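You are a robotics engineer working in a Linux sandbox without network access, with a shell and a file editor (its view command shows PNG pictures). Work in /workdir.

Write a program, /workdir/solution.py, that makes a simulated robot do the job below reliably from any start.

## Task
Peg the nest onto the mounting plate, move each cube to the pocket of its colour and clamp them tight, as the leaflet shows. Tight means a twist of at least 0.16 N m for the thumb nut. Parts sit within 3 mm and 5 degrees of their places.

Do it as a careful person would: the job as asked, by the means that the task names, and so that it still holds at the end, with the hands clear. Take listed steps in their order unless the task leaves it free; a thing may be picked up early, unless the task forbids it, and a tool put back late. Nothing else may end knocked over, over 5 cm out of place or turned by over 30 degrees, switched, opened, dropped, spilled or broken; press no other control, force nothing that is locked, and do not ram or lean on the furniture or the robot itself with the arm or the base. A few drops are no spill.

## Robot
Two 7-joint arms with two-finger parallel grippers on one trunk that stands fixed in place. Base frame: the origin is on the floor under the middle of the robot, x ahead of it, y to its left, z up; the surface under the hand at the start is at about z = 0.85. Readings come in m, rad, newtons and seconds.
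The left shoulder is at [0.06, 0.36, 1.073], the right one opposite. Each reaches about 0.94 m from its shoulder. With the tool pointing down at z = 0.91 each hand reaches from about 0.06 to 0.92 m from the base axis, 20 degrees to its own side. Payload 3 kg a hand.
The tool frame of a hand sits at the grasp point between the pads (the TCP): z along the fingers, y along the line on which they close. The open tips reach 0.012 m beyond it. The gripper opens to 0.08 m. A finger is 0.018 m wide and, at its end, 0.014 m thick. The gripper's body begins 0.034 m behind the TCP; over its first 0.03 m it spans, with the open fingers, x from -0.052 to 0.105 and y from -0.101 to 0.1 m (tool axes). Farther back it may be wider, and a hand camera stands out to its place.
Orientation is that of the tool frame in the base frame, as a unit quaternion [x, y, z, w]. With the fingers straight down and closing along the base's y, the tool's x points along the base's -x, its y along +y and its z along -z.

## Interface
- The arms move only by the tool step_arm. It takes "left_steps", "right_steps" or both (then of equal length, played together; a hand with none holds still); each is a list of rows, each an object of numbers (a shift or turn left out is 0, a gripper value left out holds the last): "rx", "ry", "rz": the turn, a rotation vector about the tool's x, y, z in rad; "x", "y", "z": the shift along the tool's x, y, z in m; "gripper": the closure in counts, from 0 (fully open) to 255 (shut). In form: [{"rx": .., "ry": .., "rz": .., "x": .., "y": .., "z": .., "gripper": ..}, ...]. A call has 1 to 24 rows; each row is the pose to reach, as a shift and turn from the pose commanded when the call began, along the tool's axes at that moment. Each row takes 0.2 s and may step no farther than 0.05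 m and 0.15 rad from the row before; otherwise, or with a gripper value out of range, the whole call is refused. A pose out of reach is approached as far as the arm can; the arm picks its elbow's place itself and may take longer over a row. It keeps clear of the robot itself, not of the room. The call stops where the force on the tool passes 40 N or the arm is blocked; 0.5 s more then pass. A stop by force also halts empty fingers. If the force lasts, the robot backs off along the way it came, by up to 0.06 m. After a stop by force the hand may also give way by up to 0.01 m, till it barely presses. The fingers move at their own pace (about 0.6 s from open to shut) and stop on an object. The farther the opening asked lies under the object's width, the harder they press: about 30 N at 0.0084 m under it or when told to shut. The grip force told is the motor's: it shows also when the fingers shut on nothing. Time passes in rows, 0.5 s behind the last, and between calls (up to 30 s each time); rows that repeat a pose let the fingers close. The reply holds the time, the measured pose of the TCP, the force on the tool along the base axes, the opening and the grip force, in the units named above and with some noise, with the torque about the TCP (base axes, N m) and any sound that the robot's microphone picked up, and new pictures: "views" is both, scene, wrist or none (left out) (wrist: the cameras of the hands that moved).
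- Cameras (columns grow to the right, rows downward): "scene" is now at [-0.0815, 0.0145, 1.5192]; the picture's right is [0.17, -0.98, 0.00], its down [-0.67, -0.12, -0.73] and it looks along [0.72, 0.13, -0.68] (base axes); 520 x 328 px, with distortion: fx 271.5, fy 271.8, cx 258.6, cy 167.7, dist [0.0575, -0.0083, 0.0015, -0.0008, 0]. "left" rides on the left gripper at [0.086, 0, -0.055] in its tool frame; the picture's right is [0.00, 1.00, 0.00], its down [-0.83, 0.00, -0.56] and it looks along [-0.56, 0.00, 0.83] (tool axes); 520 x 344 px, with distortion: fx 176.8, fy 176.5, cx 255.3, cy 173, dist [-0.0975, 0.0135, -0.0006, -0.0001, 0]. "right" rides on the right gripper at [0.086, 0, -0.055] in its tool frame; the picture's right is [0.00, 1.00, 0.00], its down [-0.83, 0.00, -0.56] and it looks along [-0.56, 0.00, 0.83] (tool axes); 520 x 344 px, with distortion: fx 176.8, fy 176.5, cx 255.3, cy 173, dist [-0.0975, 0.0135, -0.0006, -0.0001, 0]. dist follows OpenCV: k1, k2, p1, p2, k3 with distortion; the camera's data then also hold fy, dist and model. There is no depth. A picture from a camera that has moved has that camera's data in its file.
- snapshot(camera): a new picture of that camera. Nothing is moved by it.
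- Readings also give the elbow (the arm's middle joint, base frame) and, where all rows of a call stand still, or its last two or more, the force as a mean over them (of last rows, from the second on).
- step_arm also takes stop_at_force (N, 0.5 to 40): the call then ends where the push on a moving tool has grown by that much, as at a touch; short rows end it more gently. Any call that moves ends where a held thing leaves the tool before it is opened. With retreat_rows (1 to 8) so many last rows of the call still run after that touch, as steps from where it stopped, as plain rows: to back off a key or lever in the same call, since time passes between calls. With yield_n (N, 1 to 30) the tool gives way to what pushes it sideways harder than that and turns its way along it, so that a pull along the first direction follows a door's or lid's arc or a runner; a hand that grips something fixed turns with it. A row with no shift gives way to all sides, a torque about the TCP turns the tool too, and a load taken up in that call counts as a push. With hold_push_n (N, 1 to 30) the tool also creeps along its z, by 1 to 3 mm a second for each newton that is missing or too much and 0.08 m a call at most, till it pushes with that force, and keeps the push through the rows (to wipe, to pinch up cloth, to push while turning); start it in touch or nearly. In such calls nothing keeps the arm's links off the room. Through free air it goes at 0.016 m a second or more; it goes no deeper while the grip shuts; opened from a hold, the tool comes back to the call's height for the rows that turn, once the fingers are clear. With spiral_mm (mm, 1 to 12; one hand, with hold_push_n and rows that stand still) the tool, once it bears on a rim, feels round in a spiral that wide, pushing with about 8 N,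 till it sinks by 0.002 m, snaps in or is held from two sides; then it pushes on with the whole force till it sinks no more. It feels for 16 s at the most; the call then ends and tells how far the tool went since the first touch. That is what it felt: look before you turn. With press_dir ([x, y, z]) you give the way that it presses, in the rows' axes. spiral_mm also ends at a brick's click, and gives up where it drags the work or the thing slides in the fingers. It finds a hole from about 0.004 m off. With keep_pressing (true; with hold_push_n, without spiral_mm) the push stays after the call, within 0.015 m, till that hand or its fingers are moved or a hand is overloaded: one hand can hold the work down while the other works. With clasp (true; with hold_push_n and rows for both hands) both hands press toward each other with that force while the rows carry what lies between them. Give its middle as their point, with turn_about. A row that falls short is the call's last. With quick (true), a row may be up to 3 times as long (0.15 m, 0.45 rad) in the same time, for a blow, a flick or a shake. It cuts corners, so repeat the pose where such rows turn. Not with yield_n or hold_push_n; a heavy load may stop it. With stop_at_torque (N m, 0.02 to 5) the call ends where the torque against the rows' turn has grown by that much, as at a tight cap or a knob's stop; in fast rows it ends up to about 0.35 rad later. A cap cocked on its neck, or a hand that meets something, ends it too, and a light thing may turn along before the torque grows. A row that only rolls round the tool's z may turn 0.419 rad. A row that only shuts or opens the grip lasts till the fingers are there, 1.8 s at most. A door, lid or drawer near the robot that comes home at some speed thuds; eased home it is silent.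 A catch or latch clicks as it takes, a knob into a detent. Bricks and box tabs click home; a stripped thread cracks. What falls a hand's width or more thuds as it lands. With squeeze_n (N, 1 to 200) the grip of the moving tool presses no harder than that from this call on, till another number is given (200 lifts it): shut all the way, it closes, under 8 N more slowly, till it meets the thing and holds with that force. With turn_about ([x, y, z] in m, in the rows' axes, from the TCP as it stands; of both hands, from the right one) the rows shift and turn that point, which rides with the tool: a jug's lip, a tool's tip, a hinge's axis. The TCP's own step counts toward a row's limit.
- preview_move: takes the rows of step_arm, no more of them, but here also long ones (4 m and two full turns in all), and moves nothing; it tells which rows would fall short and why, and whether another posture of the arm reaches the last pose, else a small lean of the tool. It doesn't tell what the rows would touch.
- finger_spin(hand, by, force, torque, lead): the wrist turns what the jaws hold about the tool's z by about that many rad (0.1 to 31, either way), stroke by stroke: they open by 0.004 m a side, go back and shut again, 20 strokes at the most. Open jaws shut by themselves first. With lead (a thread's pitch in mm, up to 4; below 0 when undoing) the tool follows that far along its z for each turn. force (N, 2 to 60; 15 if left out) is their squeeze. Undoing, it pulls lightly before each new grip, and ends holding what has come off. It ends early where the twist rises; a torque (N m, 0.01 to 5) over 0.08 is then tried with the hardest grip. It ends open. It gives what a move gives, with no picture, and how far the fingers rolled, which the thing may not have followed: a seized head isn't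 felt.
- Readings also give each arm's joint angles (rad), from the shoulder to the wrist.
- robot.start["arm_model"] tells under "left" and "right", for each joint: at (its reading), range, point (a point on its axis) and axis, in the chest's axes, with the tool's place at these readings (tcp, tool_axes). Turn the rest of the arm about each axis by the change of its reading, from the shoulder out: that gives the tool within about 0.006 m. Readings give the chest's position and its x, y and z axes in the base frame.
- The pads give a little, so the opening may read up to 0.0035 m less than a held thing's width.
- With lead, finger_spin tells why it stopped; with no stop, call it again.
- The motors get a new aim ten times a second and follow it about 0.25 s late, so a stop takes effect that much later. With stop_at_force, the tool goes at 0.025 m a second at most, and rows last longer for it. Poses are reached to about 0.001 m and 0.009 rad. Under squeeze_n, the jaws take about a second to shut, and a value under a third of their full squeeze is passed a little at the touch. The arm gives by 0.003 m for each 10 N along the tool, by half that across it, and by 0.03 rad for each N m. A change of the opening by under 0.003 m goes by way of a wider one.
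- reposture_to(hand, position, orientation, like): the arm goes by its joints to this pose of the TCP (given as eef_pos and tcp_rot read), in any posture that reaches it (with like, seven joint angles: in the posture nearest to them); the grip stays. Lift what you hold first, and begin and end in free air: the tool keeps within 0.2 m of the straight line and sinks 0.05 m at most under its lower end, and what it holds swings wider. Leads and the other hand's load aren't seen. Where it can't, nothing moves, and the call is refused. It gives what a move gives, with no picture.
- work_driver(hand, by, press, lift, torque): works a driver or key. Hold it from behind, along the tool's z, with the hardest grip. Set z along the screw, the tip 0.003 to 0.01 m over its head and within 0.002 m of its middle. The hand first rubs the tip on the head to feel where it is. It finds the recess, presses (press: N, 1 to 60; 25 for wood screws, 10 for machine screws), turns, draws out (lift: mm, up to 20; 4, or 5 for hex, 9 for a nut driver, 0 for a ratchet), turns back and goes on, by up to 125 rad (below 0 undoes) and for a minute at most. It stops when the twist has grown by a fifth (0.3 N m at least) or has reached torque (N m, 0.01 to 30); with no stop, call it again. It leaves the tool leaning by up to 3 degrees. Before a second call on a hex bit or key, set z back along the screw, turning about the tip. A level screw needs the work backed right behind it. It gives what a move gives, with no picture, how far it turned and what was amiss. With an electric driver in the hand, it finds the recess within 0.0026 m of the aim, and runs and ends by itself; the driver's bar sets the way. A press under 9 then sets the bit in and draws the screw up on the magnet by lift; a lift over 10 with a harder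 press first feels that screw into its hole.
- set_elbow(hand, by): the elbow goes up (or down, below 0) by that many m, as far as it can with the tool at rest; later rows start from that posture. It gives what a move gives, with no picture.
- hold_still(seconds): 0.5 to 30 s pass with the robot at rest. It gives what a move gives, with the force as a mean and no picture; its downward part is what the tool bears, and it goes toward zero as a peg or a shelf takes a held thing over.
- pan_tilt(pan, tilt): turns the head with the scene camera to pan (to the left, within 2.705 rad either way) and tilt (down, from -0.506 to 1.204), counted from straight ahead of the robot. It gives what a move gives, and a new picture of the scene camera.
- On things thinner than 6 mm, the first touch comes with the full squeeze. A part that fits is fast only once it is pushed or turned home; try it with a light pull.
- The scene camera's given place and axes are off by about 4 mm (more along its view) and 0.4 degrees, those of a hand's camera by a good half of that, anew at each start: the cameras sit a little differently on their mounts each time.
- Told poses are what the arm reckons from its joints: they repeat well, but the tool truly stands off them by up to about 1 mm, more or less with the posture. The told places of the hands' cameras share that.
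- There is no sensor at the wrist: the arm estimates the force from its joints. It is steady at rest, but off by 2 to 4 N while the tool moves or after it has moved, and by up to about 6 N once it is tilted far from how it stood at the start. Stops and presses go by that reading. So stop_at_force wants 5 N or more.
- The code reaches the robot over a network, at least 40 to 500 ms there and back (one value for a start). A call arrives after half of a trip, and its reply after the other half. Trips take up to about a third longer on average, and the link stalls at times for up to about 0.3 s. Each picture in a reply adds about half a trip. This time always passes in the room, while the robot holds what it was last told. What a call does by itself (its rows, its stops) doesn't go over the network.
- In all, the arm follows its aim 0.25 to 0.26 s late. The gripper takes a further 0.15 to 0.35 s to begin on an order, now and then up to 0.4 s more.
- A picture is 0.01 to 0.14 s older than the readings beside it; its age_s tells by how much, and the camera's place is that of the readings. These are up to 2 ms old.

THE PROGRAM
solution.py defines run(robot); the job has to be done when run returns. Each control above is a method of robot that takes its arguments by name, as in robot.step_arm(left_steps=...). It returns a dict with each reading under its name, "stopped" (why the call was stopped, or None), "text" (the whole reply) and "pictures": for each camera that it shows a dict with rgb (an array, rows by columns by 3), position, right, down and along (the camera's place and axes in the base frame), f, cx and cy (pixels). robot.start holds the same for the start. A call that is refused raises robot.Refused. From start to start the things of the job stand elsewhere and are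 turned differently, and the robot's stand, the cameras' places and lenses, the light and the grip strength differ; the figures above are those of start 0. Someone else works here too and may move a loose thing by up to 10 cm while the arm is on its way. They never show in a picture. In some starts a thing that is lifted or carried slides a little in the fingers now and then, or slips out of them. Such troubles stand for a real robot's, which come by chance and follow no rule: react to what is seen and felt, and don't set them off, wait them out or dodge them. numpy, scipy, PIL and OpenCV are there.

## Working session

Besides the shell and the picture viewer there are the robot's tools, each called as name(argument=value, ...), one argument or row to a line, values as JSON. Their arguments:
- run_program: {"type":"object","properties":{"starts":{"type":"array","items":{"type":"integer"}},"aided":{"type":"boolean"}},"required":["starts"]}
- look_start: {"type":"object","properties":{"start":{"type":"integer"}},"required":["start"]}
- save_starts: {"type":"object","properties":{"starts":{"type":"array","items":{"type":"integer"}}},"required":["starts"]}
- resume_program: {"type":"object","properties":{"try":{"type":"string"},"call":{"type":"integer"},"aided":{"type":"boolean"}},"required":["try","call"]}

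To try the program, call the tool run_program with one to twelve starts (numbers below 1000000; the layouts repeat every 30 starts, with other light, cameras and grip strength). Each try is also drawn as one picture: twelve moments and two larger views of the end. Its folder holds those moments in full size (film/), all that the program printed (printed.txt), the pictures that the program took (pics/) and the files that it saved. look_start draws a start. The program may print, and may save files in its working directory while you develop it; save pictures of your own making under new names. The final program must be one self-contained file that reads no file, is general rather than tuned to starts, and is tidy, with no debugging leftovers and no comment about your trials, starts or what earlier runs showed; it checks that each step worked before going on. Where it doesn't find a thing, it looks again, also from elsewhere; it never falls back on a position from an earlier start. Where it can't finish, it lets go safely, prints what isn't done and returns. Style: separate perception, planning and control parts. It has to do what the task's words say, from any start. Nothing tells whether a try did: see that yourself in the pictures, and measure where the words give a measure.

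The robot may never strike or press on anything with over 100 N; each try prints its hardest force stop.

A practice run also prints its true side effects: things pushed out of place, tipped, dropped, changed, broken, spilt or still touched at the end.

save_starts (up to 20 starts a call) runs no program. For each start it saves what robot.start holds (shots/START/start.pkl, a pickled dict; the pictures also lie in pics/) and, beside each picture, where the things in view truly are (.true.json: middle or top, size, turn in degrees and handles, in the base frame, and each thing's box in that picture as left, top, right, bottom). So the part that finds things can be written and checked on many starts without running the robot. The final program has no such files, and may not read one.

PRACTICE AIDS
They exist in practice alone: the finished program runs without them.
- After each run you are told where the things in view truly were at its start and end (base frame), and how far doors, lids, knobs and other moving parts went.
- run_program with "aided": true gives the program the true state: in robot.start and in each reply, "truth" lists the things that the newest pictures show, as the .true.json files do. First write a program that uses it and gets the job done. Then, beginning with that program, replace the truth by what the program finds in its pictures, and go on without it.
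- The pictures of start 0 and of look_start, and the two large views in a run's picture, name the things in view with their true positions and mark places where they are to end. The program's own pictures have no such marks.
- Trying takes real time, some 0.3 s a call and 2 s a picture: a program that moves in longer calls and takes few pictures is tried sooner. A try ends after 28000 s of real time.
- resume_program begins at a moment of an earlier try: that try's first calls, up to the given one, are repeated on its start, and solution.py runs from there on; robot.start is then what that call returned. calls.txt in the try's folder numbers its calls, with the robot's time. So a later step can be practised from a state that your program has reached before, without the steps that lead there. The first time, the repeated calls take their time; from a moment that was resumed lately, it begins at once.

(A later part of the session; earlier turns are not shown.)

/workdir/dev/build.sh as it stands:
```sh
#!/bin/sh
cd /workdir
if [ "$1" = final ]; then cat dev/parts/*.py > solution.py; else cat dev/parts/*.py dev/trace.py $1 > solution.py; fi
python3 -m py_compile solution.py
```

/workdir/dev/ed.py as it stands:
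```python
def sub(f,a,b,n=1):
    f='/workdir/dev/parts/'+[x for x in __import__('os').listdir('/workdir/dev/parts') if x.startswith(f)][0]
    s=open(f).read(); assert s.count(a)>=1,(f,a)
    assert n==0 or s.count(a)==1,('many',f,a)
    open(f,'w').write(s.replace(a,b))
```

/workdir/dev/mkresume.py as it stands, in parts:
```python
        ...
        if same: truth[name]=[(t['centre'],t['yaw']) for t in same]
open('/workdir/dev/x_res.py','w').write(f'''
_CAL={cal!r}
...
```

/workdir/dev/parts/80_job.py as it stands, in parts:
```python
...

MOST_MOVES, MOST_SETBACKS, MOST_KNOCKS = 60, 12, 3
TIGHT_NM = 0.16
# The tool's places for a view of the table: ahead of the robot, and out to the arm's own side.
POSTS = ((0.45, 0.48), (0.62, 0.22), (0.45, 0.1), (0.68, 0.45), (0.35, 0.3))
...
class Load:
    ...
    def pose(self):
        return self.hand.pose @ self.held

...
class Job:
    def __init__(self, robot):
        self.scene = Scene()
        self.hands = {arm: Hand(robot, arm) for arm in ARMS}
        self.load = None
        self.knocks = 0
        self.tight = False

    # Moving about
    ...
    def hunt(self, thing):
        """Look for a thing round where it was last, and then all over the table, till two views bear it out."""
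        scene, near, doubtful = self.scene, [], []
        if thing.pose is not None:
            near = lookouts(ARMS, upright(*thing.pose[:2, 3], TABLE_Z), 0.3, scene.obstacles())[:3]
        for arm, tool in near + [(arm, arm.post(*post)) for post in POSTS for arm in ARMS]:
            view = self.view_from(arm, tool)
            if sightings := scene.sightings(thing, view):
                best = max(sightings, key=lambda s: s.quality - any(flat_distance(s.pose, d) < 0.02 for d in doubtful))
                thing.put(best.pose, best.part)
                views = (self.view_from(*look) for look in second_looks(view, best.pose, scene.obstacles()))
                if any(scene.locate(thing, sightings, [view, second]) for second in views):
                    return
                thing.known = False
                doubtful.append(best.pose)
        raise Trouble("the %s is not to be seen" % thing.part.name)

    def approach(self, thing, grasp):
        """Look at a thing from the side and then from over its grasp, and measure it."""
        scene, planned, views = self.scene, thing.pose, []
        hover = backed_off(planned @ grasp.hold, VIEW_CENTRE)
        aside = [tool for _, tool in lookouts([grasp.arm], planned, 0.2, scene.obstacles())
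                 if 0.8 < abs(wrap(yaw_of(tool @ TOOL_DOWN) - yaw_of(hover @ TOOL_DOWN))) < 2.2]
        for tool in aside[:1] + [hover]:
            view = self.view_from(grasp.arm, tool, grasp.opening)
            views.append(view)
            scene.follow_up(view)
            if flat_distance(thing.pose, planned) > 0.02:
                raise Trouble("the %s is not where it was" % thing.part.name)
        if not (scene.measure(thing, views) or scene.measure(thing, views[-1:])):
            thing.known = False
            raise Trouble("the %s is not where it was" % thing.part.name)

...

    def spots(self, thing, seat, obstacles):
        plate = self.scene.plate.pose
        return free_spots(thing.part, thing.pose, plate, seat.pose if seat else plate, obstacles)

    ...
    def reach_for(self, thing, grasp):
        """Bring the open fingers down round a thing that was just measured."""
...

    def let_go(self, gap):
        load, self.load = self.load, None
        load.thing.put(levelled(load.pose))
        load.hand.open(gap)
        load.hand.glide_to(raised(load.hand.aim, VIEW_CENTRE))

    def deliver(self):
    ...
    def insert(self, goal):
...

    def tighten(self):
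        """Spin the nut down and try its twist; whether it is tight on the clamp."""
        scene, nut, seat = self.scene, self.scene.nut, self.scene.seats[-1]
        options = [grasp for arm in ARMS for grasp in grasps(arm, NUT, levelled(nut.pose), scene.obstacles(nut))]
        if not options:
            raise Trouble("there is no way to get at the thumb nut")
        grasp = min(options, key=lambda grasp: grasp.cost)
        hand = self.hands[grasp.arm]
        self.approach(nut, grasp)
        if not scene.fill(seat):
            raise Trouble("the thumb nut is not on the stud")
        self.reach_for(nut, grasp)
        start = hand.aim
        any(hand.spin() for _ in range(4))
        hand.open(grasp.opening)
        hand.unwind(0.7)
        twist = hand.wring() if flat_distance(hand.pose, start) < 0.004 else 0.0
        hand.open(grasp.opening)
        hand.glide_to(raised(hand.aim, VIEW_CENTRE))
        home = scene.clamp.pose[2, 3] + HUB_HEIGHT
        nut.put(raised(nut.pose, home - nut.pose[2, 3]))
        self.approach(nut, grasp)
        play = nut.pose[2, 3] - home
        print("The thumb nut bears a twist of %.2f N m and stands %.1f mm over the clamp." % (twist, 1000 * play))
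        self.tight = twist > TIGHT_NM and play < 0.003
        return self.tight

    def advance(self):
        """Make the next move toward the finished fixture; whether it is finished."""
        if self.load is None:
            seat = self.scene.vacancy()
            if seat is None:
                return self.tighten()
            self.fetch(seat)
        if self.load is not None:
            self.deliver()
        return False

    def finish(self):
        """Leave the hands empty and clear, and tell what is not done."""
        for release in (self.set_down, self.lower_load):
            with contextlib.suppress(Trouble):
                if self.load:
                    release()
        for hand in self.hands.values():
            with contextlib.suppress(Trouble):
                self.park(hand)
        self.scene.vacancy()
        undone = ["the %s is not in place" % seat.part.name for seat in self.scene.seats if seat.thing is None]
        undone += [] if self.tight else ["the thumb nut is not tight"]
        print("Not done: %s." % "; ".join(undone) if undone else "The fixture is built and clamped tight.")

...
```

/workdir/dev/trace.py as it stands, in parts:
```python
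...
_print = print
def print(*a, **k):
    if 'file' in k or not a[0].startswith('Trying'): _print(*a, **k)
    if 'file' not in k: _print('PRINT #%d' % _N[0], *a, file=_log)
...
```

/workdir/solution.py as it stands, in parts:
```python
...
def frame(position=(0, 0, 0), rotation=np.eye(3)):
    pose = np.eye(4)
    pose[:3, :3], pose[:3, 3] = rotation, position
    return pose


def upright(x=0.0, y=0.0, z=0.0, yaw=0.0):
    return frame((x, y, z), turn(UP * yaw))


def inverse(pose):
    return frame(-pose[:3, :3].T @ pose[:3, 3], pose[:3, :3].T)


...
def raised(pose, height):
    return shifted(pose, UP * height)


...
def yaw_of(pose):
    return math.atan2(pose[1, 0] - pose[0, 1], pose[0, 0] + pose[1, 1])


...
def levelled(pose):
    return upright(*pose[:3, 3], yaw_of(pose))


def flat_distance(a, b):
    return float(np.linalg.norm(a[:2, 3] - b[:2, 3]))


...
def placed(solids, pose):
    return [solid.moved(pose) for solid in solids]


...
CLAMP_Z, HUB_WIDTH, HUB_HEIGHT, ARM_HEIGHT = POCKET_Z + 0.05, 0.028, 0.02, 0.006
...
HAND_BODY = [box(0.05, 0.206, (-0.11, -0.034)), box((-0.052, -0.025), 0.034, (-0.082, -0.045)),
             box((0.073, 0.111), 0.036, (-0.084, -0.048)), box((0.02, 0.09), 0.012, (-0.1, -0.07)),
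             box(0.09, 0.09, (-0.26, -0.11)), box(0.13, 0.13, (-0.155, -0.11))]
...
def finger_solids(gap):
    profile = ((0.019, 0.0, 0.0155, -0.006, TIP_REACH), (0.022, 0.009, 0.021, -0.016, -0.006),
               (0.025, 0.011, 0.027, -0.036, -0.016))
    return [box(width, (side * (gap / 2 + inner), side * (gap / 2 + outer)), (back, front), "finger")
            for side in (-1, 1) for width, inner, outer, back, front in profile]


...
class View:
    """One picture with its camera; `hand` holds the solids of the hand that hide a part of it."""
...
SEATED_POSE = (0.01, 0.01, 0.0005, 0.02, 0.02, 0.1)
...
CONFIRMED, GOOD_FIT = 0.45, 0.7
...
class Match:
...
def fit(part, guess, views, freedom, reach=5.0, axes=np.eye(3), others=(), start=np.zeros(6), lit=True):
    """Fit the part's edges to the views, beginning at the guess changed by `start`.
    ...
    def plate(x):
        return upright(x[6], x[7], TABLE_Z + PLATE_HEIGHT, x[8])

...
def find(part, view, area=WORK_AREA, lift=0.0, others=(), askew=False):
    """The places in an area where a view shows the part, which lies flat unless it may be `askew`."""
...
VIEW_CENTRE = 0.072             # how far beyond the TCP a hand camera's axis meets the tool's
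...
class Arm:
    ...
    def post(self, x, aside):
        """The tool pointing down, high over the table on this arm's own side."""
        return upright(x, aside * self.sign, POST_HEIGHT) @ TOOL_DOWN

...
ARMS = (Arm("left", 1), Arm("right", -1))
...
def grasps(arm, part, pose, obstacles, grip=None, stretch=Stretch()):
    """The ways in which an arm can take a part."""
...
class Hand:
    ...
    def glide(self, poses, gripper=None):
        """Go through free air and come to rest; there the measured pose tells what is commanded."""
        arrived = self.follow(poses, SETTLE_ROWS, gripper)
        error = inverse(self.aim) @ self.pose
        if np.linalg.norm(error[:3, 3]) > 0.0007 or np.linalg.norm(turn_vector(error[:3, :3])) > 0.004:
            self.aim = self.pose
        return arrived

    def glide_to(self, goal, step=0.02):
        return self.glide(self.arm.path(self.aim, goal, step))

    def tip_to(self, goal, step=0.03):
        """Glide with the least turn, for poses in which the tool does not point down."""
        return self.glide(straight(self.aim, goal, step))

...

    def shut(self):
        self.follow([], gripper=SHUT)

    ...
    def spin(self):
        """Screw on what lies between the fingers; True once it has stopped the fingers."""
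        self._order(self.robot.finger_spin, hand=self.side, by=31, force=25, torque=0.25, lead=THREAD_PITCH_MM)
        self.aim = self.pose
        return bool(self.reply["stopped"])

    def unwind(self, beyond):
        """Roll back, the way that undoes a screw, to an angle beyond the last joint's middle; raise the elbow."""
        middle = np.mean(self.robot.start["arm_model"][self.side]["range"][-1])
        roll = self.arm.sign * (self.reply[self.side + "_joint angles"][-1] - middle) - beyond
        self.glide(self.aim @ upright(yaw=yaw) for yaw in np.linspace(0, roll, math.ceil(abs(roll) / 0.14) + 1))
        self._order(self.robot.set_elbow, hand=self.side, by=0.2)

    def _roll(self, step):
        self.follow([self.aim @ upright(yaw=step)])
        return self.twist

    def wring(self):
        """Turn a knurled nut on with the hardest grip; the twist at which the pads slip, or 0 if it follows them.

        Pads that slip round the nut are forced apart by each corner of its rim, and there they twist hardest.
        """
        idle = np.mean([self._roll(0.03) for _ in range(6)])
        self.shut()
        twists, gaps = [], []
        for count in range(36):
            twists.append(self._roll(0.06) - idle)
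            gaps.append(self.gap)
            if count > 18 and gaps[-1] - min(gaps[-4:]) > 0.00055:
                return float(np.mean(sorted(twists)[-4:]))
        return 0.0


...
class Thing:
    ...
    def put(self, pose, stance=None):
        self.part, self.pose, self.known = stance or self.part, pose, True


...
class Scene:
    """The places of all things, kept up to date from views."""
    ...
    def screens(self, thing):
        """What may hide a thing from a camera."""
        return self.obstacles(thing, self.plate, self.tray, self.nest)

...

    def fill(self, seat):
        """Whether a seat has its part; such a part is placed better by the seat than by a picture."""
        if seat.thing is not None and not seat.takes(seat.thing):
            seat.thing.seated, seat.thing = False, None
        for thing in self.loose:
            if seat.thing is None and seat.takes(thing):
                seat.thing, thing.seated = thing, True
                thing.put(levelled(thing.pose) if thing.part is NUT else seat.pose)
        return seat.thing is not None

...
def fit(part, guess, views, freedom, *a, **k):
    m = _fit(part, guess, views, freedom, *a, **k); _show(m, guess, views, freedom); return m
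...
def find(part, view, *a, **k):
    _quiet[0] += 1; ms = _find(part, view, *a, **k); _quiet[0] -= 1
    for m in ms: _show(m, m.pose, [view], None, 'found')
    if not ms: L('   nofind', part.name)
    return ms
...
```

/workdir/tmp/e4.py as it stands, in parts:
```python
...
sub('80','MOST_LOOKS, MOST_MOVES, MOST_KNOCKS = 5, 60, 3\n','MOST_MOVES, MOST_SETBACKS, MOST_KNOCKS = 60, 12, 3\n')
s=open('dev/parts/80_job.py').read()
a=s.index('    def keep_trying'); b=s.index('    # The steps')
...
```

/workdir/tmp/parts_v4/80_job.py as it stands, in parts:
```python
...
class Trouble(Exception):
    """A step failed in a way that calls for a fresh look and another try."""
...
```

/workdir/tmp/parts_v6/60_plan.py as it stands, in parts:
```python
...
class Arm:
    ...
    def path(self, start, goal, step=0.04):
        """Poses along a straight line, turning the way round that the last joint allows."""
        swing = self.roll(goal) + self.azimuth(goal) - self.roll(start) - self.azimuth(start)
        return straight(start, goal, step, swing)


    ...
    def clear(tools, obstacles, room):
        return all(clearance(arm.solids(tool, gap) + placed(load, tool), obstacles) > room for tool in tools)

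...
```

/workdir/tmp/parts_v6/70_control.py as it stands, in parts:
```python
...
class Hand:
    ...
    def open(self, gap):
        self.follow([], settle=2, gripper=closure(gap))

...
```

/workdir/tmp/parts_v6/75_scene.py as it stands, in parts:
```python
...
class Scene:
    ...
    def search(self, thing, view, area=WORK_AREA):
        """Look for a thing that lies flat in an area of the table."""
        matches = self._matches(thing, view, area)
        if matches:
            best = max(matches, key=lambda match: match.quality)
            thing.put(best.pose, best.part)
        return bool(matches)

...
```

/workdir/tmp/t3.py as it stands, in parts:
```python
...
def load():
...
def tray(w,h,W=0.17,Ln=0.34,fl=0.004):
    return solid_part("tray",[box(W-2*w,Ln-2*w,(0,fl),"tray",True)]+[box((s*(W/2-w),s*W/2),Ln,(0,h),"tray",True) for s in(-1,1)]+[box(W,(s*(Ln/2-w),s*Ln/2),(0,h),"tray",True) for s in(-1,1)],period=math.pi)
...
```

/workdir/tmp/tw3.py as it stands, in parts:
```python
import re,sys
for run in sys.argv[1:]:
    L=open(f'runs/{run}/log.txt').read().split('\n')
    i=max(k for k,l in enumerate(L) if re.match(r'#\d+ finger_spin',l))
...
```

```bash
cd /workdir; python3 - <<'E'
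import pickle,glob,os
for f in sorted(glob.glob('runs/030_start145/[0-9]*.pkl')):
    ts=pickle.load(open(f,'rb'))['truth']
    if int(os.path.basename(f)[:3])>170: print(os.path.basename(f),[(t['name'],t['centre'],t.get('yaw'),t.get('tilt')) for t in ts if t['name'] in('cross clamp','thumb nut')])
E
grep -n "PRINT\|PICK\|LETGO" runs/030_start145/log.txt | tail -22 | cut -c1-170
python3 - <<'E'
import pickle,glob,os
# clamp yaw (truth) once seated, first and last picture, in all aided runs
for d in sorted(glob.glob('/workdir/runs/0[23]*')):
    ys=[]
    for f in sorted(glob.glob(d+'/[0-9]*.pkl'))[-14:]:
        for t in pickle.load(open(f,'rb'))['truth']:
            if t['name']=='cross clamp' and abs(t['centre'][2]-0.931)<0.002 and 'yaw' in t: ys.append(round((t['yaw']-45+45)%90-45))
    if ys and max(map(abs,ys))>1: print(d[-13:],ys)
E
```

```text
176.pkl [('cross clamp', [0.695, 0.257, 0.864], 120.0, 0), ('thumb nut', [0.741, 0.435, 0.862], 161.0, 0)]
178.pkl [('cross clamp', [0.695, 0.257, 0.864], 120.0, 0), ('thumb nut', [0.741, 0.435, 0.862], 161.0, 0)]
180.pkl [('cross clamp', [0.695, 0.257, 0.864], 120.0, 0), ('thumb nut', [0.741, 0.435, 0.862], 161.0, 0)]
186.pkl [('cross clamp', [0.665, -0.002, 1.008], 136.0, 0), ('thumb nut', [0.741, 0.435, 0.862], 160.0, 0)]
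192.pkl [('cross clamp', [0.665, -0.001, 0.931], 135.0, 0), ('thumb nut', [0.741, 0.435, 0.862], 160.0, 0)]
194.pkl [('cross clamp', [0.665, -0.001, 0.931], 135.0, 0), ('thumb nut', [0.741, 0.435, 0.862], 160.0, 0)]
196.pkl [('cross clamp', [0.665, -0.001, 0.931], 135.0, 0), ('thumb nut', [0.741, 0.435, 0.862], 160.0, 0)]
207.pkl [('cross clamp', [0.665, -0.001, 0.931], 135.0, 0), ('thumb nut', [0.732, 0.373, 0.862], 158.0, 0)]
209.pkl [('cross clamp', [0.665, -0.001, 0.931], 135.0, 0), ('thumb nut', [0.732, 0.373, 0.862], 158.0, 0)]
211.pkl [('cross clamp', [0.665, -0.001, 0.931], 135.0, 0), ('thumb nut', [0.732, 0.373, 0.862], 158.0, 0)]
222.pkl [('cross clamp', [0.665, -0.001, 0.931], 135.0, 0), ('thumb nut', [0.713, 0.279, 0.862], 153.0, 0)]
224.pkl [('cross clamp', [0.665, -0.001, 0.931], 135.0, 0), ('thumb nut', [0.713, 0.279, 0.862], 153.0, 0)]
226.pkl [('cross clamp', [0.665, -0.001, 0.931], 135.0, 0), ('thumb nut', [0.713, 0.279, 0.862], 153.0, 0)]
237.pkl [('cross clamp', [0.665, -0.001, 0.931], 140.0, 0), ('thumb nut', [0.676, 0.13, 0.865], -86.0, 128)]
239.pkl [('cross clamp', [0.665, -0.001, 0.931], 140.0, 0), ('thumb nut', [0.676, 0.13, 0.865], -86.0, 128)]
241.pkl [('cross clamp', [0.665, -0.001, 0.931], 140.0, 0), ('thumb nut', [0.676, 0.13, 0.865], -86.0, 128)]
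243.pkl [('cross clamp', [0.665, -0.001, 0.931], 140.0, 0), ('thumb nut', [0.676, 0.13, 0.865], -86.0, 128)]
245.pkl [('cross clamp', [0.665, -0.001, 0.931], 140.0, 0), ('thumb nut', [0.676, 0.13, 0.865], -86.0, 128)]
247.pkl [('cross clamp', [0.665, -0.001, 0.931], 140.0, 0), ('thumb nut', [0.676, 0.13, 0.865], -86.0, 128)]
249.pkl [('cross clamp', [0.665, -0.001, 0.931], 140.0, 0), ('thumb nut', [0.676, 0.13, 0.865], -86.0, 128)]
251.pkl [('cross clamp', [0.665, -0.001, 0.931], 140.0, 0), ('thumb nut', [0.676, 0.13, 0.865], -86.0, 128)]
253.pkl [('cross clamp', [0.665, -0.001, 0.931], 140.0, 0), ('thumb nut', [0.676, 0.13, 0.865], -86.0, 128)]
255.pkl [('cross clamp', [0.665, -0.001, 0.931], 140.0, 0), ('thumb nut', [0.676, 0.13, 0.865], -86.0, 128)]
263.pkl [('cross clamp', [0.665, -0.001, 0.931], 140.0, 0), ('thumb nut', [0.672, 0.119, 0.858], -118.0, 180)]
265.pkl [('cross clamp', [0.665, -0.001, 0.931], 140.0, 0), ('thumb nut', [0.672, 0.119, 0.858], -118.0, 180)]
267.pkl [('cross clamp', [0.665, -0.001, 0.931], 140.0, 0), ('thumb nut', [0.672, 0.119, 0.858], -118.0, 180)]
276.pkl [('cross clamp', [0.665, -0.001, 0.931], 140.0, 0), ('thumb nut', [0.539, -0.007, 1.14], 0.0, 90)]
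288.pkl [('cross clamp', [0.665, -0.001, 0.931], 140.0, 0), ('thumb nut', [0.664, -0.002, 1.007], -170.0, 1)]
293.pkl [('cross clamp', [0.665, -0.001, 0.931], 140.0, 0), ('thumb nut', [0.665, -0.001, 0.957], -170.0, 0)]
295.pkl [('cross clamp', [0.665, -0.001, 0.931], 140.0, 0), ('thumb nut', [0.665, -0.001, 0.957], -170.0, 0)]
297.pkl [('cross clamp', [0.665, -0.001, 0.931], 140.0, 0), ('thumb nut', [0.665, -0.001, 0.957], -170.0, 0)]
338.pkl [('cross clamp', [0.665, -0.002, 0.931], 139.0, 0), ('thumb nut', [0.665, -0.002, 0.949], -171.0, 0)]
340.pkl [('cross clamp', [0.665, -0.002, 0.931], 139.0, 0), ('thumb nut', [0.665, -0.002, 0.949], -171.0, 0)]
507:LETGO white cube (0.6304 -0.0362 0.8714 y90.2 t0.3) vs seat [0.2 0.3 0.6]
533:PICK cross clamp (0.7027 0.3236 0.8541 y26.9 t0.0) left lean 0.00 settle [0. 0. 0.] open 0.060 cost 1.4 [0.     0.     0.0225]
555:PRINT #172 Trying again: injected drop of the clamp
587:PICK cross clamp (0.6953 0.2568 0.8540 y30.7 t0.0) left lean 0.00 settle [0. 0. 0.] open 0.060 cost 1.4 [0.     0.     0.0225]
614:LETGO cross clamp (0.6656 -0.0016 0.9219 y45.1 t0.5) vs seat [ 0.2 -0.9  1.1]
637:PICK thumb nut (0.7414 0.4339 0.8531 y0.2 t0.0) left lean 0.00 settle [0. 0. 0.] open 0.044 cost 2.5 [0.    0.    0.019]
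659:PRINT #203 Trying again: injected drop of the nut
691:PICK thumb nut (0.7320 0.3724 0.8536 y0.4 t0.0) left lean 0.00 settle [0. 0. 0.] open 0.044 cost 2.4 [0.    0.    0.019]
713:PRINT #218 Trying again: injected drop of the nut
745:PICK thumb nut (0.7134 0.2773 0.8532 y1.0 t0.0) left lean 0.00 settle [0. 0. 0.] open 0.044 cost 2.5 [0.    0.    0.019]
767:PRINT #233 Trying again: injected drop of the nut
805:PRINT #241 Trying again: the thumb nut is not where it was
828:PRINT #245 Trying again: there is no way to take the thumb nut
840:PRINT #247 Trying again: there is no way to take the thumb nut
852:PRINT #249 Trying again: there is no way to take the thumb nut
884:PICK thumb nut (0.6729 0.1439 0.8647 y1.1 t31.0) left lean 0.54 settle [-0.54  0.05  0.  ] open 0.056 cost 12.3 [0.0005 0.0046 0.0177]
903:PRINT #261 Trying again: the fingers missed the thumb nut
910:PRINT #263 Trying again: the thumb nut is not where it was
925:PICK thumb nut/UP (0.6727 0.1182 0.8488 y-0.1 t0.0) left lean 0.00 settle [0. 0. 0.] open 0.056 cost 11.9 [0.     0.     0.0165]
994:LETGO thumb nut (0.6652 -0.0007 0.9467 y68.1 t0.2) vs seat [-0.2  0.  -3. ]
1137:PRINT #340 The nut bears a twist of 0.51 N m and stands -0.3 mm over the clamp.
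1144:PRINT #342 The fixture is built and clamped tight.
s/020_start74 [0, 0, 0, 0, 0, 0, 0, 2, 2]
/030_start145 [5, 5, 5, 5, 5, 5, 5, 5, 5, 5, 5, 5, 4, 4]
```

```bash
cd /workdir; python3 - <<'E'
import sys; sys.path.insert(0,'dev')
from ed import sub
sub('75','''    def fill(self, seat):''','''    def skew(self, seat, views):
        """By how much a seated part has turned within the play of its seat; 0 if the views do not show it."""
        match = fit(seat.part, seat.pose, views, SEATED_POSE, 7.0, others=self.screens(seat.thing))
        return abs(yaw_of(inverse(seat.pose) @ match.pose)) if match.quality >= CONFIRMED else 0.0

    def fill(self, seat):''')
sub('70','''    def unwind(self, beyond):''','''    def roll(self, by):
        self.glide(self.aim @ upright(yaw=yaw) for yaw in np.linspace(0, by, math.ceil(abs(by) / 0.14) + 1))

    def unwind(self, beyond):''')
sub('70','''        roll = self.arm.sign * (self.reply[self.side + "_joint angles"][-1] - middle) - beyond
        self.glide(self.aim @ upright(yaw=yaw) for yaw in np.linspace(0, roll, math.ceil(abs(roll) / 0.14) + 1))
''','''        self.roll(self.arm.sign * (self.reply[self.side + "_joint angles"][-1] - middle) - beyond)
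''')
sub('70','def _roll(self, step):','def _twist_after(self, step):')
sub('70','self._roll(','self._twist_after(',0)
sub('80','''MOST_MOVES, MOST_SETBACKS, MOST_KNOCKS = 60, 12, 3
TIGHT_NM = 0.16
''','''MOST_MOVES, MOST_SETBACKS, MOST_KNOCKS, MOST_SQUARINGS = 60, 12, 3, 3
TIGHT_NM = 0.16
FAIR_SKEW, MOST_SKEW = math.radians(3), math.radians(5)
SPIN_HEIGHT = 0.021     # of the TCP over the clamp's hub, which the finger tips must not reach as a spin sinks them
''')
sub('80','''        self.knocks = 0
        self.tight = False
''','''        self.knocks = self.squarings = 0
        self.skew = 0.0     # of the clamp on the post
        self.tight = False
''')
sub('80','''        """Look at a thing from the side and then from over its grasp, and measure it."""''','''        """Look at a thing from the side and then from over its grasp, and measure it; gives the views."""''')
sub('80','''            thing.known = False
            raise Trouble("the %s is not where it was" % thing.part.name)

    def check_load''','''            thing.known = False
            raise Trouble("the %s is not where it was" % thing.part.name)
        return views

    def check_load''')
sub('80','''    def spots(self, thing, seat, obstacles):''','''    def access(self, thing):
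        """The best grasp on the clamp or the nut as they sit on the post."""
        obstacles = self.scene.obstacles(thing, self.scene.nut)
        options = [grasp for arm in ARMS for grasp in grasps(arm, thing.part, levelled(thing.pose), obstacles)]
        if not options:
            raise Trouble("there is no way to get at the %s" % thing.part.name)
        return min(options, key=lambda grasp: grasp.cost)

    def spots(self, thing, seat, obstacles):''')
sub('80','''    def let_go(self, gap):
        load, self.load = self.load, None
        load.thing.put(levelled(load.pose))
        load.hand.open(gap)
        load.hand.glide_to(raised(load.hand.aim, VIEW_CENTRE))
''','''    def let_go(self, gap):
        load, self.load = self.load, None
        load.thing.put(levelled(load.pose))
        load.hand.withdraw(gap)
''')
sub('70','''    def shut(self):''','''    def withdraw(self, gap):
        self.open(gap)
        self.glide_to(raised(self.aim, VIEW_CENTRE))

    def shut(self):''')
s=open('dev/parts/80_job.py').read()
a=s.index('    def tighten(self):'); b=s.index('    def advance(self):')
s=s[:a]+'''    def inspect(self, grasp):
        """Measure the nut on the stud and the clamp under it; whether the clamp is to be set square."""
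        scene, (clamp_seat, nut_seat) = self.scene, self.scene.seats[-2:]
        views = self.approach(scene.nut, grasp)
        if not scene.fill(nut_seat):
            raise Trouble("the thumb nut is not on the stud")
        self.skew = scene.skew(clamp_seat, views)
        return self.skew > FAIR_SKEW and self.squarings < MOST_SQUARINGS

    def square_clamp(self):
        """Shut the fingers on the clamp's hub, which turns it back; a tight nut is eased off first."""
        self.squarings += 1
        for thing, roll in [(self.scene.nut, -1.5)] * self.tight + [(self.scene.clamp, 0.0)]:
            grasp = self.access(thing)
            hand = self.hands[grasp.arm]
            self.reach_for(thing, grasp)
            self.tight = False
            hand.shut()
            hand.roll(roll)
            hand.withdraw(grasp.opening)

    def spin_down(self, grasp):
        """Screw the nut down onto the clamp; the twist that it then bears."""
        hand, nut, home = self.hands[grasp.arm], self.scene.nut, self.scene.clamp.pose[2, 3] + HUB_HEIGHT
        self.reach_for(nut, grasp)
        start = hand.aim
        for _ in range(4):
            if hand.aim[2, 3] < home + SPIN_HEIGHT:
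                hand.tip_to(raised(hand.aim, home + SPIN_HEIGHT - hand.aim[2, 3]))
            if hand.spin():
                break
        hand.open(grasp.opening)
        hand.unwind(0.7)
        twist = hand.wring() if flat_distance(hand.pose, start) < 0.004 else 0.0
        hand.withdraw(grasp.opening)
        nut.put(raised(nut.pose, home - nut.pose[2, 3]))
        return twist

    def tighten(self):
        """Make the nut tight on a square clamp, and check both; whether that is done."""
        scene, grasp = self.scene, self.access(self.scene.nut)
        if self.inspect(grasp):
            self.square_clamp()
            return False
        twist = self.spin_down(grasp)
        askew = self.inspect(grasp)
        play = scene.nut.pose[2, 3] - scene.clamp.pose[2, 3] - HUB_HEIGHT
        print("The thumb nut bears a twist of %.2f N m and stands %.1f mm over the clamp, which is %.1f degrees askew."
              % (twist, 1000 * play, math.degrees(self.skew)))
        self.tight = twist > TIGHT_NM and play < 0.003
        return self.tight and not askew

'''+s[b:]
open('dev/parts/80_job.py','w').write(s)
sub('80','''        undone += [] if self.tight else''','''        undone += [] if self.skew < MOST_SKEW else ["the cross clamp sits askew"]
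        undone += [] if self.tight else''')
E
sh dev/build.sh final; awk 'length>120' solution.py; cat > dev/t_skew.py <<'E'
import sys,glob,json,math,os
import numpy as np
from PIL import Image
sys.path.insert(0,'/workdir')
import solution as S
def view(f):
    j=json.load(open(f)); p=dict(j); p['rgb']=np.asarray(Image.open(f[:-5]+'.png').convert('RGB'))
    for k in('position','right','down','along'): p[k]=np.array(p[k])
    cam=S.frame(p['position'],np.column_stack([p['right'],p['down'],p['along']]))
    tool=cam@S.inverse(S.frame(S.HAND_CAMERA,np.array([[0,1,0],[-.8283,0,-.5603],[-.5603,0,.8283]]).T))
    return S.View(p,np.zeros(6),np.zeros(3),S.placed(S.finger_solids(0.056)+S.HAND_BODY[:1],tool))
for d in sys.argv[1:]:
    fs=sorted(glob.glob(d+'/pics/*.json'),key=lambda f:int(os.path.basename(f).split('_')[0]))
    fs=[f for f in fs if 'scene' not in f and 'true' not in f][-4:]
    vs=[view(f) for f in fs]
    ms=[m for v in vs for m in S.find(S.CLAMP,v,S.WORK_AREA,S.PLATE_HEIGHT+S.CLAMP_Z,[],False)]
    c=max(ms,key=lambda m:m.quality).pose
    sc=S.Scene(); sc.plate.put(S.upright(c[0,3],c[1,3],0.865))
    for seat in sc.seats:
        t=next(t for t in sc.loose if t.part is seat.part); t.put(seat.pose); sc.fill(seat)
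    out=[]
    for k in (0,2):
        if k: sc.nut.put(S.raised(sc.nut.pose,-0.009))
        seat=sc.seats[-2]
        m=S.fit(seat.part,seat.pose,vs[k:k+2],S.SEATED_POSE,7.0,others=sc.screens(seat.thing))
        out.append('%.1f q%.2f'%(math.degrees(sc.skew(seat,vs[k:k+2])),m.quality))
    print(d[5:],' | '.join(out),flush=True)
E
ls -d runs/039_* runs/030_start145 runs/020_start74 runs/036_start1[2358]* runs/032_* | xargs -n 13 -P 2 python3 dev/t_skew.py | sort
```

```text
020_start74 1.1 q0.47 | 0.0 q0.44
030_start145 4.6 q0.51 | 3.1 q0.49
032_start120 0.4 q0.61 | 1.2 q0.59
036_start133 0.0 q0.41 | 0.0 q0.44
036_start154 0.7 q0.48 | 0.0 q0.44
036_start188 0.0 q0.44 | 0.0 q0.42
039_start202 0.0 q0.38 | 0.0 q0.36
039_start203 0.6 q0.62 | 1.1 q0.60
039_start204 0.3 q0.57 | 0.4 q0.54
039_start205 0.9 q0.59 | 0.7 q0.56
039_start206 0.3 q0.53 | 0.7 q0.53
039_start207 0.0 q0.37 | 0.0 q0.44
039_start208 0.2 q0.54 | 1.2 q0.47
039_start209 0.2 q0.61 | 0.3 q0.63
039_start210 0.0 q0.39 | 0.0 q0.33
039_start211 0.8 q0.53 | 6.0 q0.51
039_start212 0.4 q0.52 | 0.9 q0.50
039_start213 0.4 q0.46 | 1.0 q0.47Traceback (most recent call last):
  File "/workdir/dev/t_skew.py", line 17, in <module>
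    c=max(ms,key=lambda m:m.quality).pose
      ~~~^^^^^^^^^^^^^^^^^^^^^^^^^^^
ValueError: max() iterable argument is empty
```

```bash
cd /workdir; python3 - <<'E'
import sys; sys.path.insert(0,'dev')
from ed import sub
sub('75','SEATED_POSE, 7.0, others=self.screens(seat.thing))','SEATED_POSE, 7.0, others=self.screens(seat.thing), lit=False)')
E
sh dev/build.sh final; sed -i "s/out.append('%.1f q%.2f'%(math.degrees(sc.skew(seat,vs\[k:k+2\])),m.quality))/out.append('%.1f s%.2f c%.2f n%d'%(math.degrees(sc.skew(seat,vs[k:k+2])),m.support,m.colour,m.count))/; s/^    c=max(ms/    if not ms: print(d,'none'); continue\n    c=max(ms/" dev/t_skew.py; ls -d runs/039_* runs/030_start145 runs/020_start74 runs/036_start1[2358]* runs/032_* | xargs -n 13 -P 2 python3 dev/t_skew.py | sort
```

```text
020_start74 1.1 s0.49 c0.97 n463 | 0.4 s0.47 c0.94 n480
030_start145 4.6 s0.51 c1.00 n501 | 3.1 s0.49 c1.00 n522
032_start120 0.4 s0.61 c1.00 n462 | 1.2 s0.59 c1.00 n478
032_start131 0.7 s0.52 c1.00 n450 | 1.3 s0.51 c1.00 n470
032_start138 0.0 s0.42 c0.99 n453 | 0.0 s0.42 c0.99 n472
032_start145 0.6 s0.45 c0.99 n499 | 1.4 s0.50 c1.00 n508
032_start149 0.7 s0.63 c1.00 n458 | 0.4 s0.58 c1.00 n473
032_start152 0.4 s0.54 c1.00 n468 | 0.7 s0.54 c1.00 n471
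032_start154 0.0 s0.42 c0.64 n434 | 0.0 s0.43 c0.69 n396
032_start157 0.0 s0.42 c0.99 n448 | 0.0 s0.39 c1.00 n469
036_start129 0.8 s0.55 c1.00 n452 | 0.2 s0.55 c1.00 n470
036_start133 0.0 s0.41 c1.00 n452 | 0.0 s0.45 c0.99 n473
036_start154 0.7 s0.51 c0.95 n456 | 1.1 s0.48 c0.91 n485
036_start188 0.0 s0.44 c1.00 n487 | 0.0 s0.42 c0.99 n515
039_start202 0.0 s0.38 c1.00 n486 | 0.0 s0.36 c1.00 n509
039_start203 0.6 s0.62 c1.00 n487 | 1.1 s0.60 c1.00 n515
039_start204 0.3 s0.58 c0.99 n440 | 0.4 s0.54 c1.00 n470
039_start205 0.9 s0.59 c1.00 n499 | 0.7 s0.56 c0.99 n519
039_start206 0.3 s0.53 c1.00 n500 | 0.7 s0.53 c1.00 n506
039_start207 0.0 s0.37 c1.00 n459 | 0.0 s0.44 c1.00 n468
039_start208 0.2 s0.54 c1.00 n465 | 1.2 s0.47 c1.00 n479
039_start209 0.2 s0.62 c0.99 n454 | 0.3 s0.63 c1.00 n475
039_start210 0.0 s0.42 c0.92 n430 | 0.0 s0.33 c0.99 n456
039_start211 0.8 s0.53 c1.00 n489 | 6.0 s0.51 c1.00 n516
039_start212 0.4 s0.52 c1.00 n464 | 0.9 s0.50 c1.00 n478
039_start213 0.4 s0.46 c1.00 n436 | 1.0 s0.47 c1.00 n468
runs/032_start129 none
runs/032_start133 none
```

```bash
cd /workdir; python3 - <<'E'
import sys; sys.path.insert(0,'dev')
from ed import sub
sub('75','''        """By how much a seated part has turned within the play of its seat; 0 if the views do not show it."""''','''        """By how much a seated part has turned within the play of its seat."""''')
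sub('75',' if match.quality >= CONFIRMED else 0.0\n\n    def fill','\n\n    def fill')
s=open('dev/t_skew.py').read()
s=s.replace("def view(f):","import re\nCAL={}\ndef view(f):").replace("return S.View(p,np.zeros(6),np.zeros(3),","return S.View(p,CAL.get(f[:-5].split('_')[-1],np.zeros(6)),np.zeros(3),")
s=s.replace("for d in sys.argv[1:]:\n","""for d in sys.argv[1:]:
    CAL.clear()
    if os.path.exists(d+'/log.txt'):
        cs=[np.array([float(x) for x in re.search(r'\\[(.*?)\\]',l).group(1).split()]) for l in open(d+'/log.txt') if l.startswith('   calib')]
        CAL.update(zip(('right','left'),cs))
""")
open('dev/t_skew.py','w').write(s)
E
sh dev/build.sh final; (ls -d runs/039_*; grep -l "clamped tight" runs/028*/printed.txt runs/03[0-6]*/printed.txt | xargs -n1 dirname) | xargs -n 25 -P 2 python3 dev/t_skew.py | sort
```

```text
028_start102 0.1 s0.44 c1.00 n438 | 0.2 s0.46 c1.00 n468
028_start105 0.2 s0.61 c1.00 n470 | 0.2 s0.63 c1.00 n470
028_start106 0.2 s0.57 c0.99 n464 | 0.7 s0.57 c1.00 n497
028_start107 0.7 s0.43 c1.00 n446 | 0.4 s0.47 c1.00 n472
028_start110 0.2 s0.54 c1.00 n461 | 0.1 s0.54 c1.00 n468
028_start112 0.3 s0.48 c1.00 n445 | 0.3 s0.49 c1.00 n471
028_start114 0.9 s0.48 c1.00 n490 | 1.7 s0.48 c1.00 n507
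028_start116 0.6 s0.60 c1.00 n462 | 0.1 s0.60 c1.00 n481
028_start117 0.5 s0.58 c1.00 n436 | 0.7 s0.60 c1.00 n464
028_start93 0.5 s0.46 c1.00 n435 | 0.2 s0.47 c0.99 n470
028_start95 0.4 s0.66 c1.00 n438 | 0.9 s0.63 c1.00 n463
030_start120 0.2 s0.63 c1.00 n455 | 0.3 s0.57 c1.00 n471
030_start122 0.1 s0.56 c1.00 n458 | 0.8 s0.58 c1.00 n468
030_start128 0.3 s0.64 c1.00 n486 | 0.4 s0.62 c1.00 n512
030_start131 0.5 s0.56 c1.00 n446 | 0.4 s0.53 c1.00 n470
030_start138 0.6 s0.58 c0.99 n480 | 0.8 s0.53 c1.00 n503
030_start141 0.8 s0.52 c1.00 n431 | 0.1 s0.54 c1.00 n468
030_start145 4.4 s0.61 c1.00 n477 | 3.0 s0.57 c1.00 n511
031_start200 0.3 s0.45 c1.00 n490 | 0.4 s0.43 c1.00 n505
031_start201 0.4 s0.46 c1.00 n449 | 0.0 s0.49 c1.00 n464
032_start120 0.3 s0.61 c1.00 n443 | 0.8 s0.56 c1.00 n474
032_start131 0.5 s0.51 c1.00 n448 | 0.0 s0.52 c1.00 n469
032_start138 0.6 s0.54 c1.00 n440 | 0.2 s0.54 c1.00 n455
032_start145 0.7 s0.60 c1.00 n481 | 1.2 s0.59 c1.00 n508
032_start149 0.6 s0.62 c1.00 n441 | 0.4 s0.59 c1.00 n465
032_start152 0.3 s0.65 c1.00 n449 | 0.6 s0.59 c1.00 n470
032_start157 0.5 s0.57 c1.00 n459 | 0.5 s0.58 c1.00 n472
033_start166 0.3 s0.61 c1.00 n479 | 1.1 s0.58 c1.00 n507
033_start177 1.2 s0.53 c1.00 n479 | 1.6 s0.55 c1.00 n511
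033_start183 0.6 s0.54 c1.00 n481 | 1.7 s0.51 c1.00 n517
036_start129 0.6 s0.60 c1.00 n451 | 0.3 s0.56 c1.00 n464
036_start133 0.2 s0.59 c1.00 n439 | 0.4 s0.58 c1.00 n471
036_start154 0.6 s0.66 c1.00 n437 | 0.8 s0.62 c1.00 n471
036_start172 0.3 s0.52 c1.00 n448 | 0.0 s0.55 c1.00 n472
036_start188 0.8 s0.45 c1.00 n498 | 1.9 s0.47 c0.99 n519
039_start202 0.1 s0.38 c1.00 n486 | 0.3 s0.36 c1.00 n509
039_start203 0.6 s0.62 c1.00 n487 | 1.1 s0.60 c1.00 n515
039_start204 0.3 s0.58 c0.99 n440 | 0.4 s0.54 c1.00 n470
039_start205 0.9 s0.59 c1.00 n499 | 0.7 s0.56 c0.99 n519
039_start206 0.3 s0.53 c1.00 n500 | 0.7 s0.53 c1.00 n506
039_start207 0.4 s0.37 c1.00 n459 | 1.1 s0.44 c1.00 n468
039_start208 0.2 s0.54 c1.00 n465 | 1.2 s0.47 c1.00 n479
039_start209 0.2 s0.62 c0.99 n454 | 0.3 s0.63 c1.00 n475
039_start210 0.1 s0.42 c0.92 n430 | 0.3 s0.33 c0.99 n456
039_start211 0.8 s0.53 c1.00 n489 | 6.0 s0.51 c1.00 n516
039_start212 0.4 s0.52 c1.00 n464 | 0.9 s0.50 c1.00 n478
039_start213 0.4 s0.46 c1.00 n436 | 1.0 s0.47 c1.00 n468
```

```bash
cd /workdir; cat > dev/x_sq.py <<'E'

_init=Job.__init__
def _init2(self,robot):
    _init(self,robot); s=self.scene
    s.plate.put(upright(0.615,0.0485,0.865,0.0)); s.tray.put(upright(0.66,0.361,0.85,0.0))
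    for seat in s.seats:
        t=next(t for t in s.loose if t.part is seat.part); t.put(seat.pose); s.fill(seat)
    s.nut.put(upright(0.615,0.0485,0.941)); self.tight=True
Job.__init__=_init2
Job.survey=lambda self: True
Job.calibrate=lambda self,arm: True
_insp=Job.inspect
def _insp2(self,grasp):
    r=_insp(self,grasp)
    _print('inspect skew %.1f'%math.degrees(self.skew),[(t['name'],t['centre'],t.get('yaw')) for t in _truth[0] if t['name'] in('cross clamp','thumb nut')]); return r
Job.inspect=_insp2
E
sh dev/build.sh dev/x_sq.py
```

```text
(no output)
```

resume_program(
  try="039_start211",
  call=206,
  aided=true,
)

```text
start 211: the program ran to its end; ended at 816 s after 70 calls; force stops 0; side effects: none; picture: runs/042_start211/film.png
truly, at the start (base frame, m): cube nest middle [0.65, 0.217, 0.906], turned -162.0 degrees; blue cube middle [0.725, -0.27, 0.875], turned -178.0 degrees; white cube middle [0.84, -0.264, 0.875], turned -107.0 degrees; red cube middle [0.681, -0.135, 0.875], turned -66.0 degrees; blue cube middle [0.885, -0.375, 0.875], turned -41.0 degrees; cross clamp middle [0.675, 0.415, 0.864], turned -48.0 degrees; thumb nut middle [0.534, 0.542, 0.858], turned 146.0 degrees; nest kit tray middle [0.66, 0.361, 0.857], turned -90.0 degrees; cube fixture leaflet middle [0.92, 0.14, 0.983], turned -90.0 degrees
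truly, at the end (base frame, m): cube nest middle [0.615, 0.048, 0.907], turned -90.0 degrees; blue cube middle [0.65, 0.082, 0.896], turned 180.0 degrees; white cube middle [0.579, 0.013, 0.896], turned -90.0 degrees; red cube middle [0.649, 0.013, 0.896], turned 0.0 degrees; blue cube middle [0.58, 0.083, 0.896], turned -1.0 degrees; cross clamp middle [0.615, 0.048, 0.931], turned -45.0 degrees; thumb nut middle [0.615, 0.048, 0.949], turned 124.0 degrees; nest kit tray middle [0.66, 0.361, 0.857], turned -90.0 degrees
inspect skew 5.3 [('cross clamp', [0.615, 0.048, 0.931], -50.0), ('thumb nut', [0.615, 0.048, 0.949], 124.0)]
inspect skew 0.0 [('cross clamp', [0.615, 0.049, 0.931], -45.0), ('thumb nut', [0.615, 0.048, 0.95], -150.0)]
inspect skew 0.5 [('cross clamp', [0.615, 0.048, 0.931], -45.0), ('thumb nut', [0.615, 0.048, 0.949], 124.0)]
The thumb nut bears a twist of 0.52 N m and stands -0.5 mm over the clamp, which is 0.5 degrees askew.
The fixture is built and clamped tight.
```

```bash
cd /workdir; python3 - <<'E'
import sys; sys.path.insert(0,'dev')
from ed import sub
s=open('dev/parts/80_job.py').read()
a=s.index('    def square_clamp(self):'); b=s.index('    def spin_down(self, grasp):')
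s=s[:a]+'''    def square_clamp(self):
        """Shut the fingers on the clamp's hub, which turns it back; a tight nut is eased off first."""
        self.squarings += 1
        if self.tight:
            self.tight = False
            self.pinch(self.scene.nut, -1.5)
        self.pinch(self.scene.clamp)

'''+s[b:]
open('dev/parts/80_job.py','w').write(s)
sub('80','''    def let_go(self, gap):''','''    def pinch(self, thing, roll=0.0):
        """Shut the fingers on a thing on the post, roll them by an angle and let go again."""
        grasp = self.access(thing)
        hand = self.hands[grasp.arm]
        self.reach_for(thing, grasp)
        hand.shut()
        hand.roll(roll)
        hand.withdraw(grasp.opening)

    def let_go(self, gap):''')
E
python3 dev/mkresume.py 030_start145 293; sed -n '/^_insp=/,$p' dev/x_sq.py >> dev/x_res.py; sed -i 's/    for seat in s.seats:/    s.nut.put(raised(s.nut.pose,0))\n    for seat in s.seats:/' dev/x_res.py; python3 - <<'E'
s=open('/workdir/dev/x_res.py').read()
s=s.replace("    s.nut.put(raised(s.nut.pose,0))\n","    s.clamp.put(upright(*s.clamp.pose[:3,3],math.pi/4))\n")
open('/workdir/dev/x_res.py','w').write(s); print(s[:900])
E
sh dev/build.sh dev/x_res.py
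```

```text
_CAL=[([0.0027, 0.0012, -0.0024, -0.0026, 0.0014, 0.0014], [0.6647, -0.002, 0.865, 0.1]), ([-0.0025, 0.001, -0.0003, -0.0026, 0.0037, 0.0012], [0.6641, -0.0012, 0.865, 0.2])]
_TR={'cube nest': [([0.665, -0.001, 0.907], -90.0)], 'thumb nut': [([0.665, -0.001, 0.957], -170.0)], 'white cube': [([0.631, -0.035, 0.896], -90.0)], 'red cube': [([0.701, -0.036, 0.896], -90.0)], 'cross clamp': [([0.665, -0.001, 0.931], 140.0)], 'blue cube': [([0.63, 0.034, 0.896], -180.0), ([0.701, 0.034, 0.896], 180.0)], 'nest kit tray': [([0.71, 0.311, 0.857], -90.0)], 'cube fixture leaflet': [([0.97, 0.09, 0.983], -90.0)], 'screw feeder': [([1.12, 0.378, 0.924], 90.0)], 'feeder plug': [([1.152, 0.489, 0.879], 90.0)]}
_init=Job.__init__
def _init2(self,robot):
    _init(self,robot); s=self.scene
    s.plate.put(upright(*_CAL[0][1][:3],math.radians(_CAL[0][1][3])))
    for arm,(c,p) in zip(reversed(ARMS),_CAL):
```

resume_program(
  try="030_start145",
  call=293,
  aided=true,
)

```text
start 145: the program ran to its end; ended at 1052 s after 69 calls; force stops 0; side effects: none; picture: runs/043_start145/film.png
truly, at the start (base frame, m): cube nest middle [0.556, 0.119, 0.905], turned -43.0 degrees; blue cube middle [0.746, -0.165, 0.875], turned -168.0 degrees; white cube middle [0.891, -0.452, 0.875], turned -170.0 degrees; red cube middle [0.674, -0.399, 0.875], turned -174.0 degrees; blue cube middle [0.784, -0.341, 0.875], turned 97.0 degrees; cross clamp middle [0.703, 0.324, 0.864], turned 117.0 degrees; thumb nut middle [0.741, 0.435, 0.862], turned 160.0 degrees; nest kit tray middle [0.71, 0.31, 0.857], turned -90.0 degrees
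truly, at the end (base frame, m): cube nest middle [0.665, -0.002, 0.907], turned -90.0 degrees; blue cube middle [0.63, 0.034, 0.896], turned 180.0 degrees; white cube middle [0.63, -0.036, 0.896], turned -90.0 degrees; red cube middle [0.7, -0.037, 0.896], turned -91.0 degrees; blue cube middle [0.7, 0.033, 0.896], turned 180.0 degrees; cross clamp middle [0.665, -0.002, 0.931], turned 133.0 degrees; thumb nut middle [0.665, -0.002, 0.949], turned -171.0 degrees; nest kit tray middle [0.71, 0.311, 0.857], turned -90.0 degrees
truly, parts that move: feeder power switch turns from -12 (shut) to 12 (open) degrees: -12 at the start, -12 to -12 on the way, -12 at the end; hopper lid turns from 0 (shut) to 110 (open) degrees: -0 at the start, -0 to -0 on the way, -0 at the end
inspect skew 5.1 [('cross clamp', [0.665, -0.001, 0.931], 140.0), ('thumb nut', [0.665, -0.001, 0.957], -170.0)]
inspect skew 1.2 [('cross clamp', [0.665, -0.001, 0.931], 134.0), ('thumb nut', [0.665, -0.001, 0.957], -170.0)]
inspect skew 1.2 [('cross clamp', [0.665, -0.002, 0.931], 133.0), ('thumb nut', [0.665, -0.002, 0.949], -171.0)]
The thumb nut bears a twist of 0.59 N m and stands -0.3 mm over the clamp, which is 1.2 degrees askew.
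The fixture is built and clamped tight.
```

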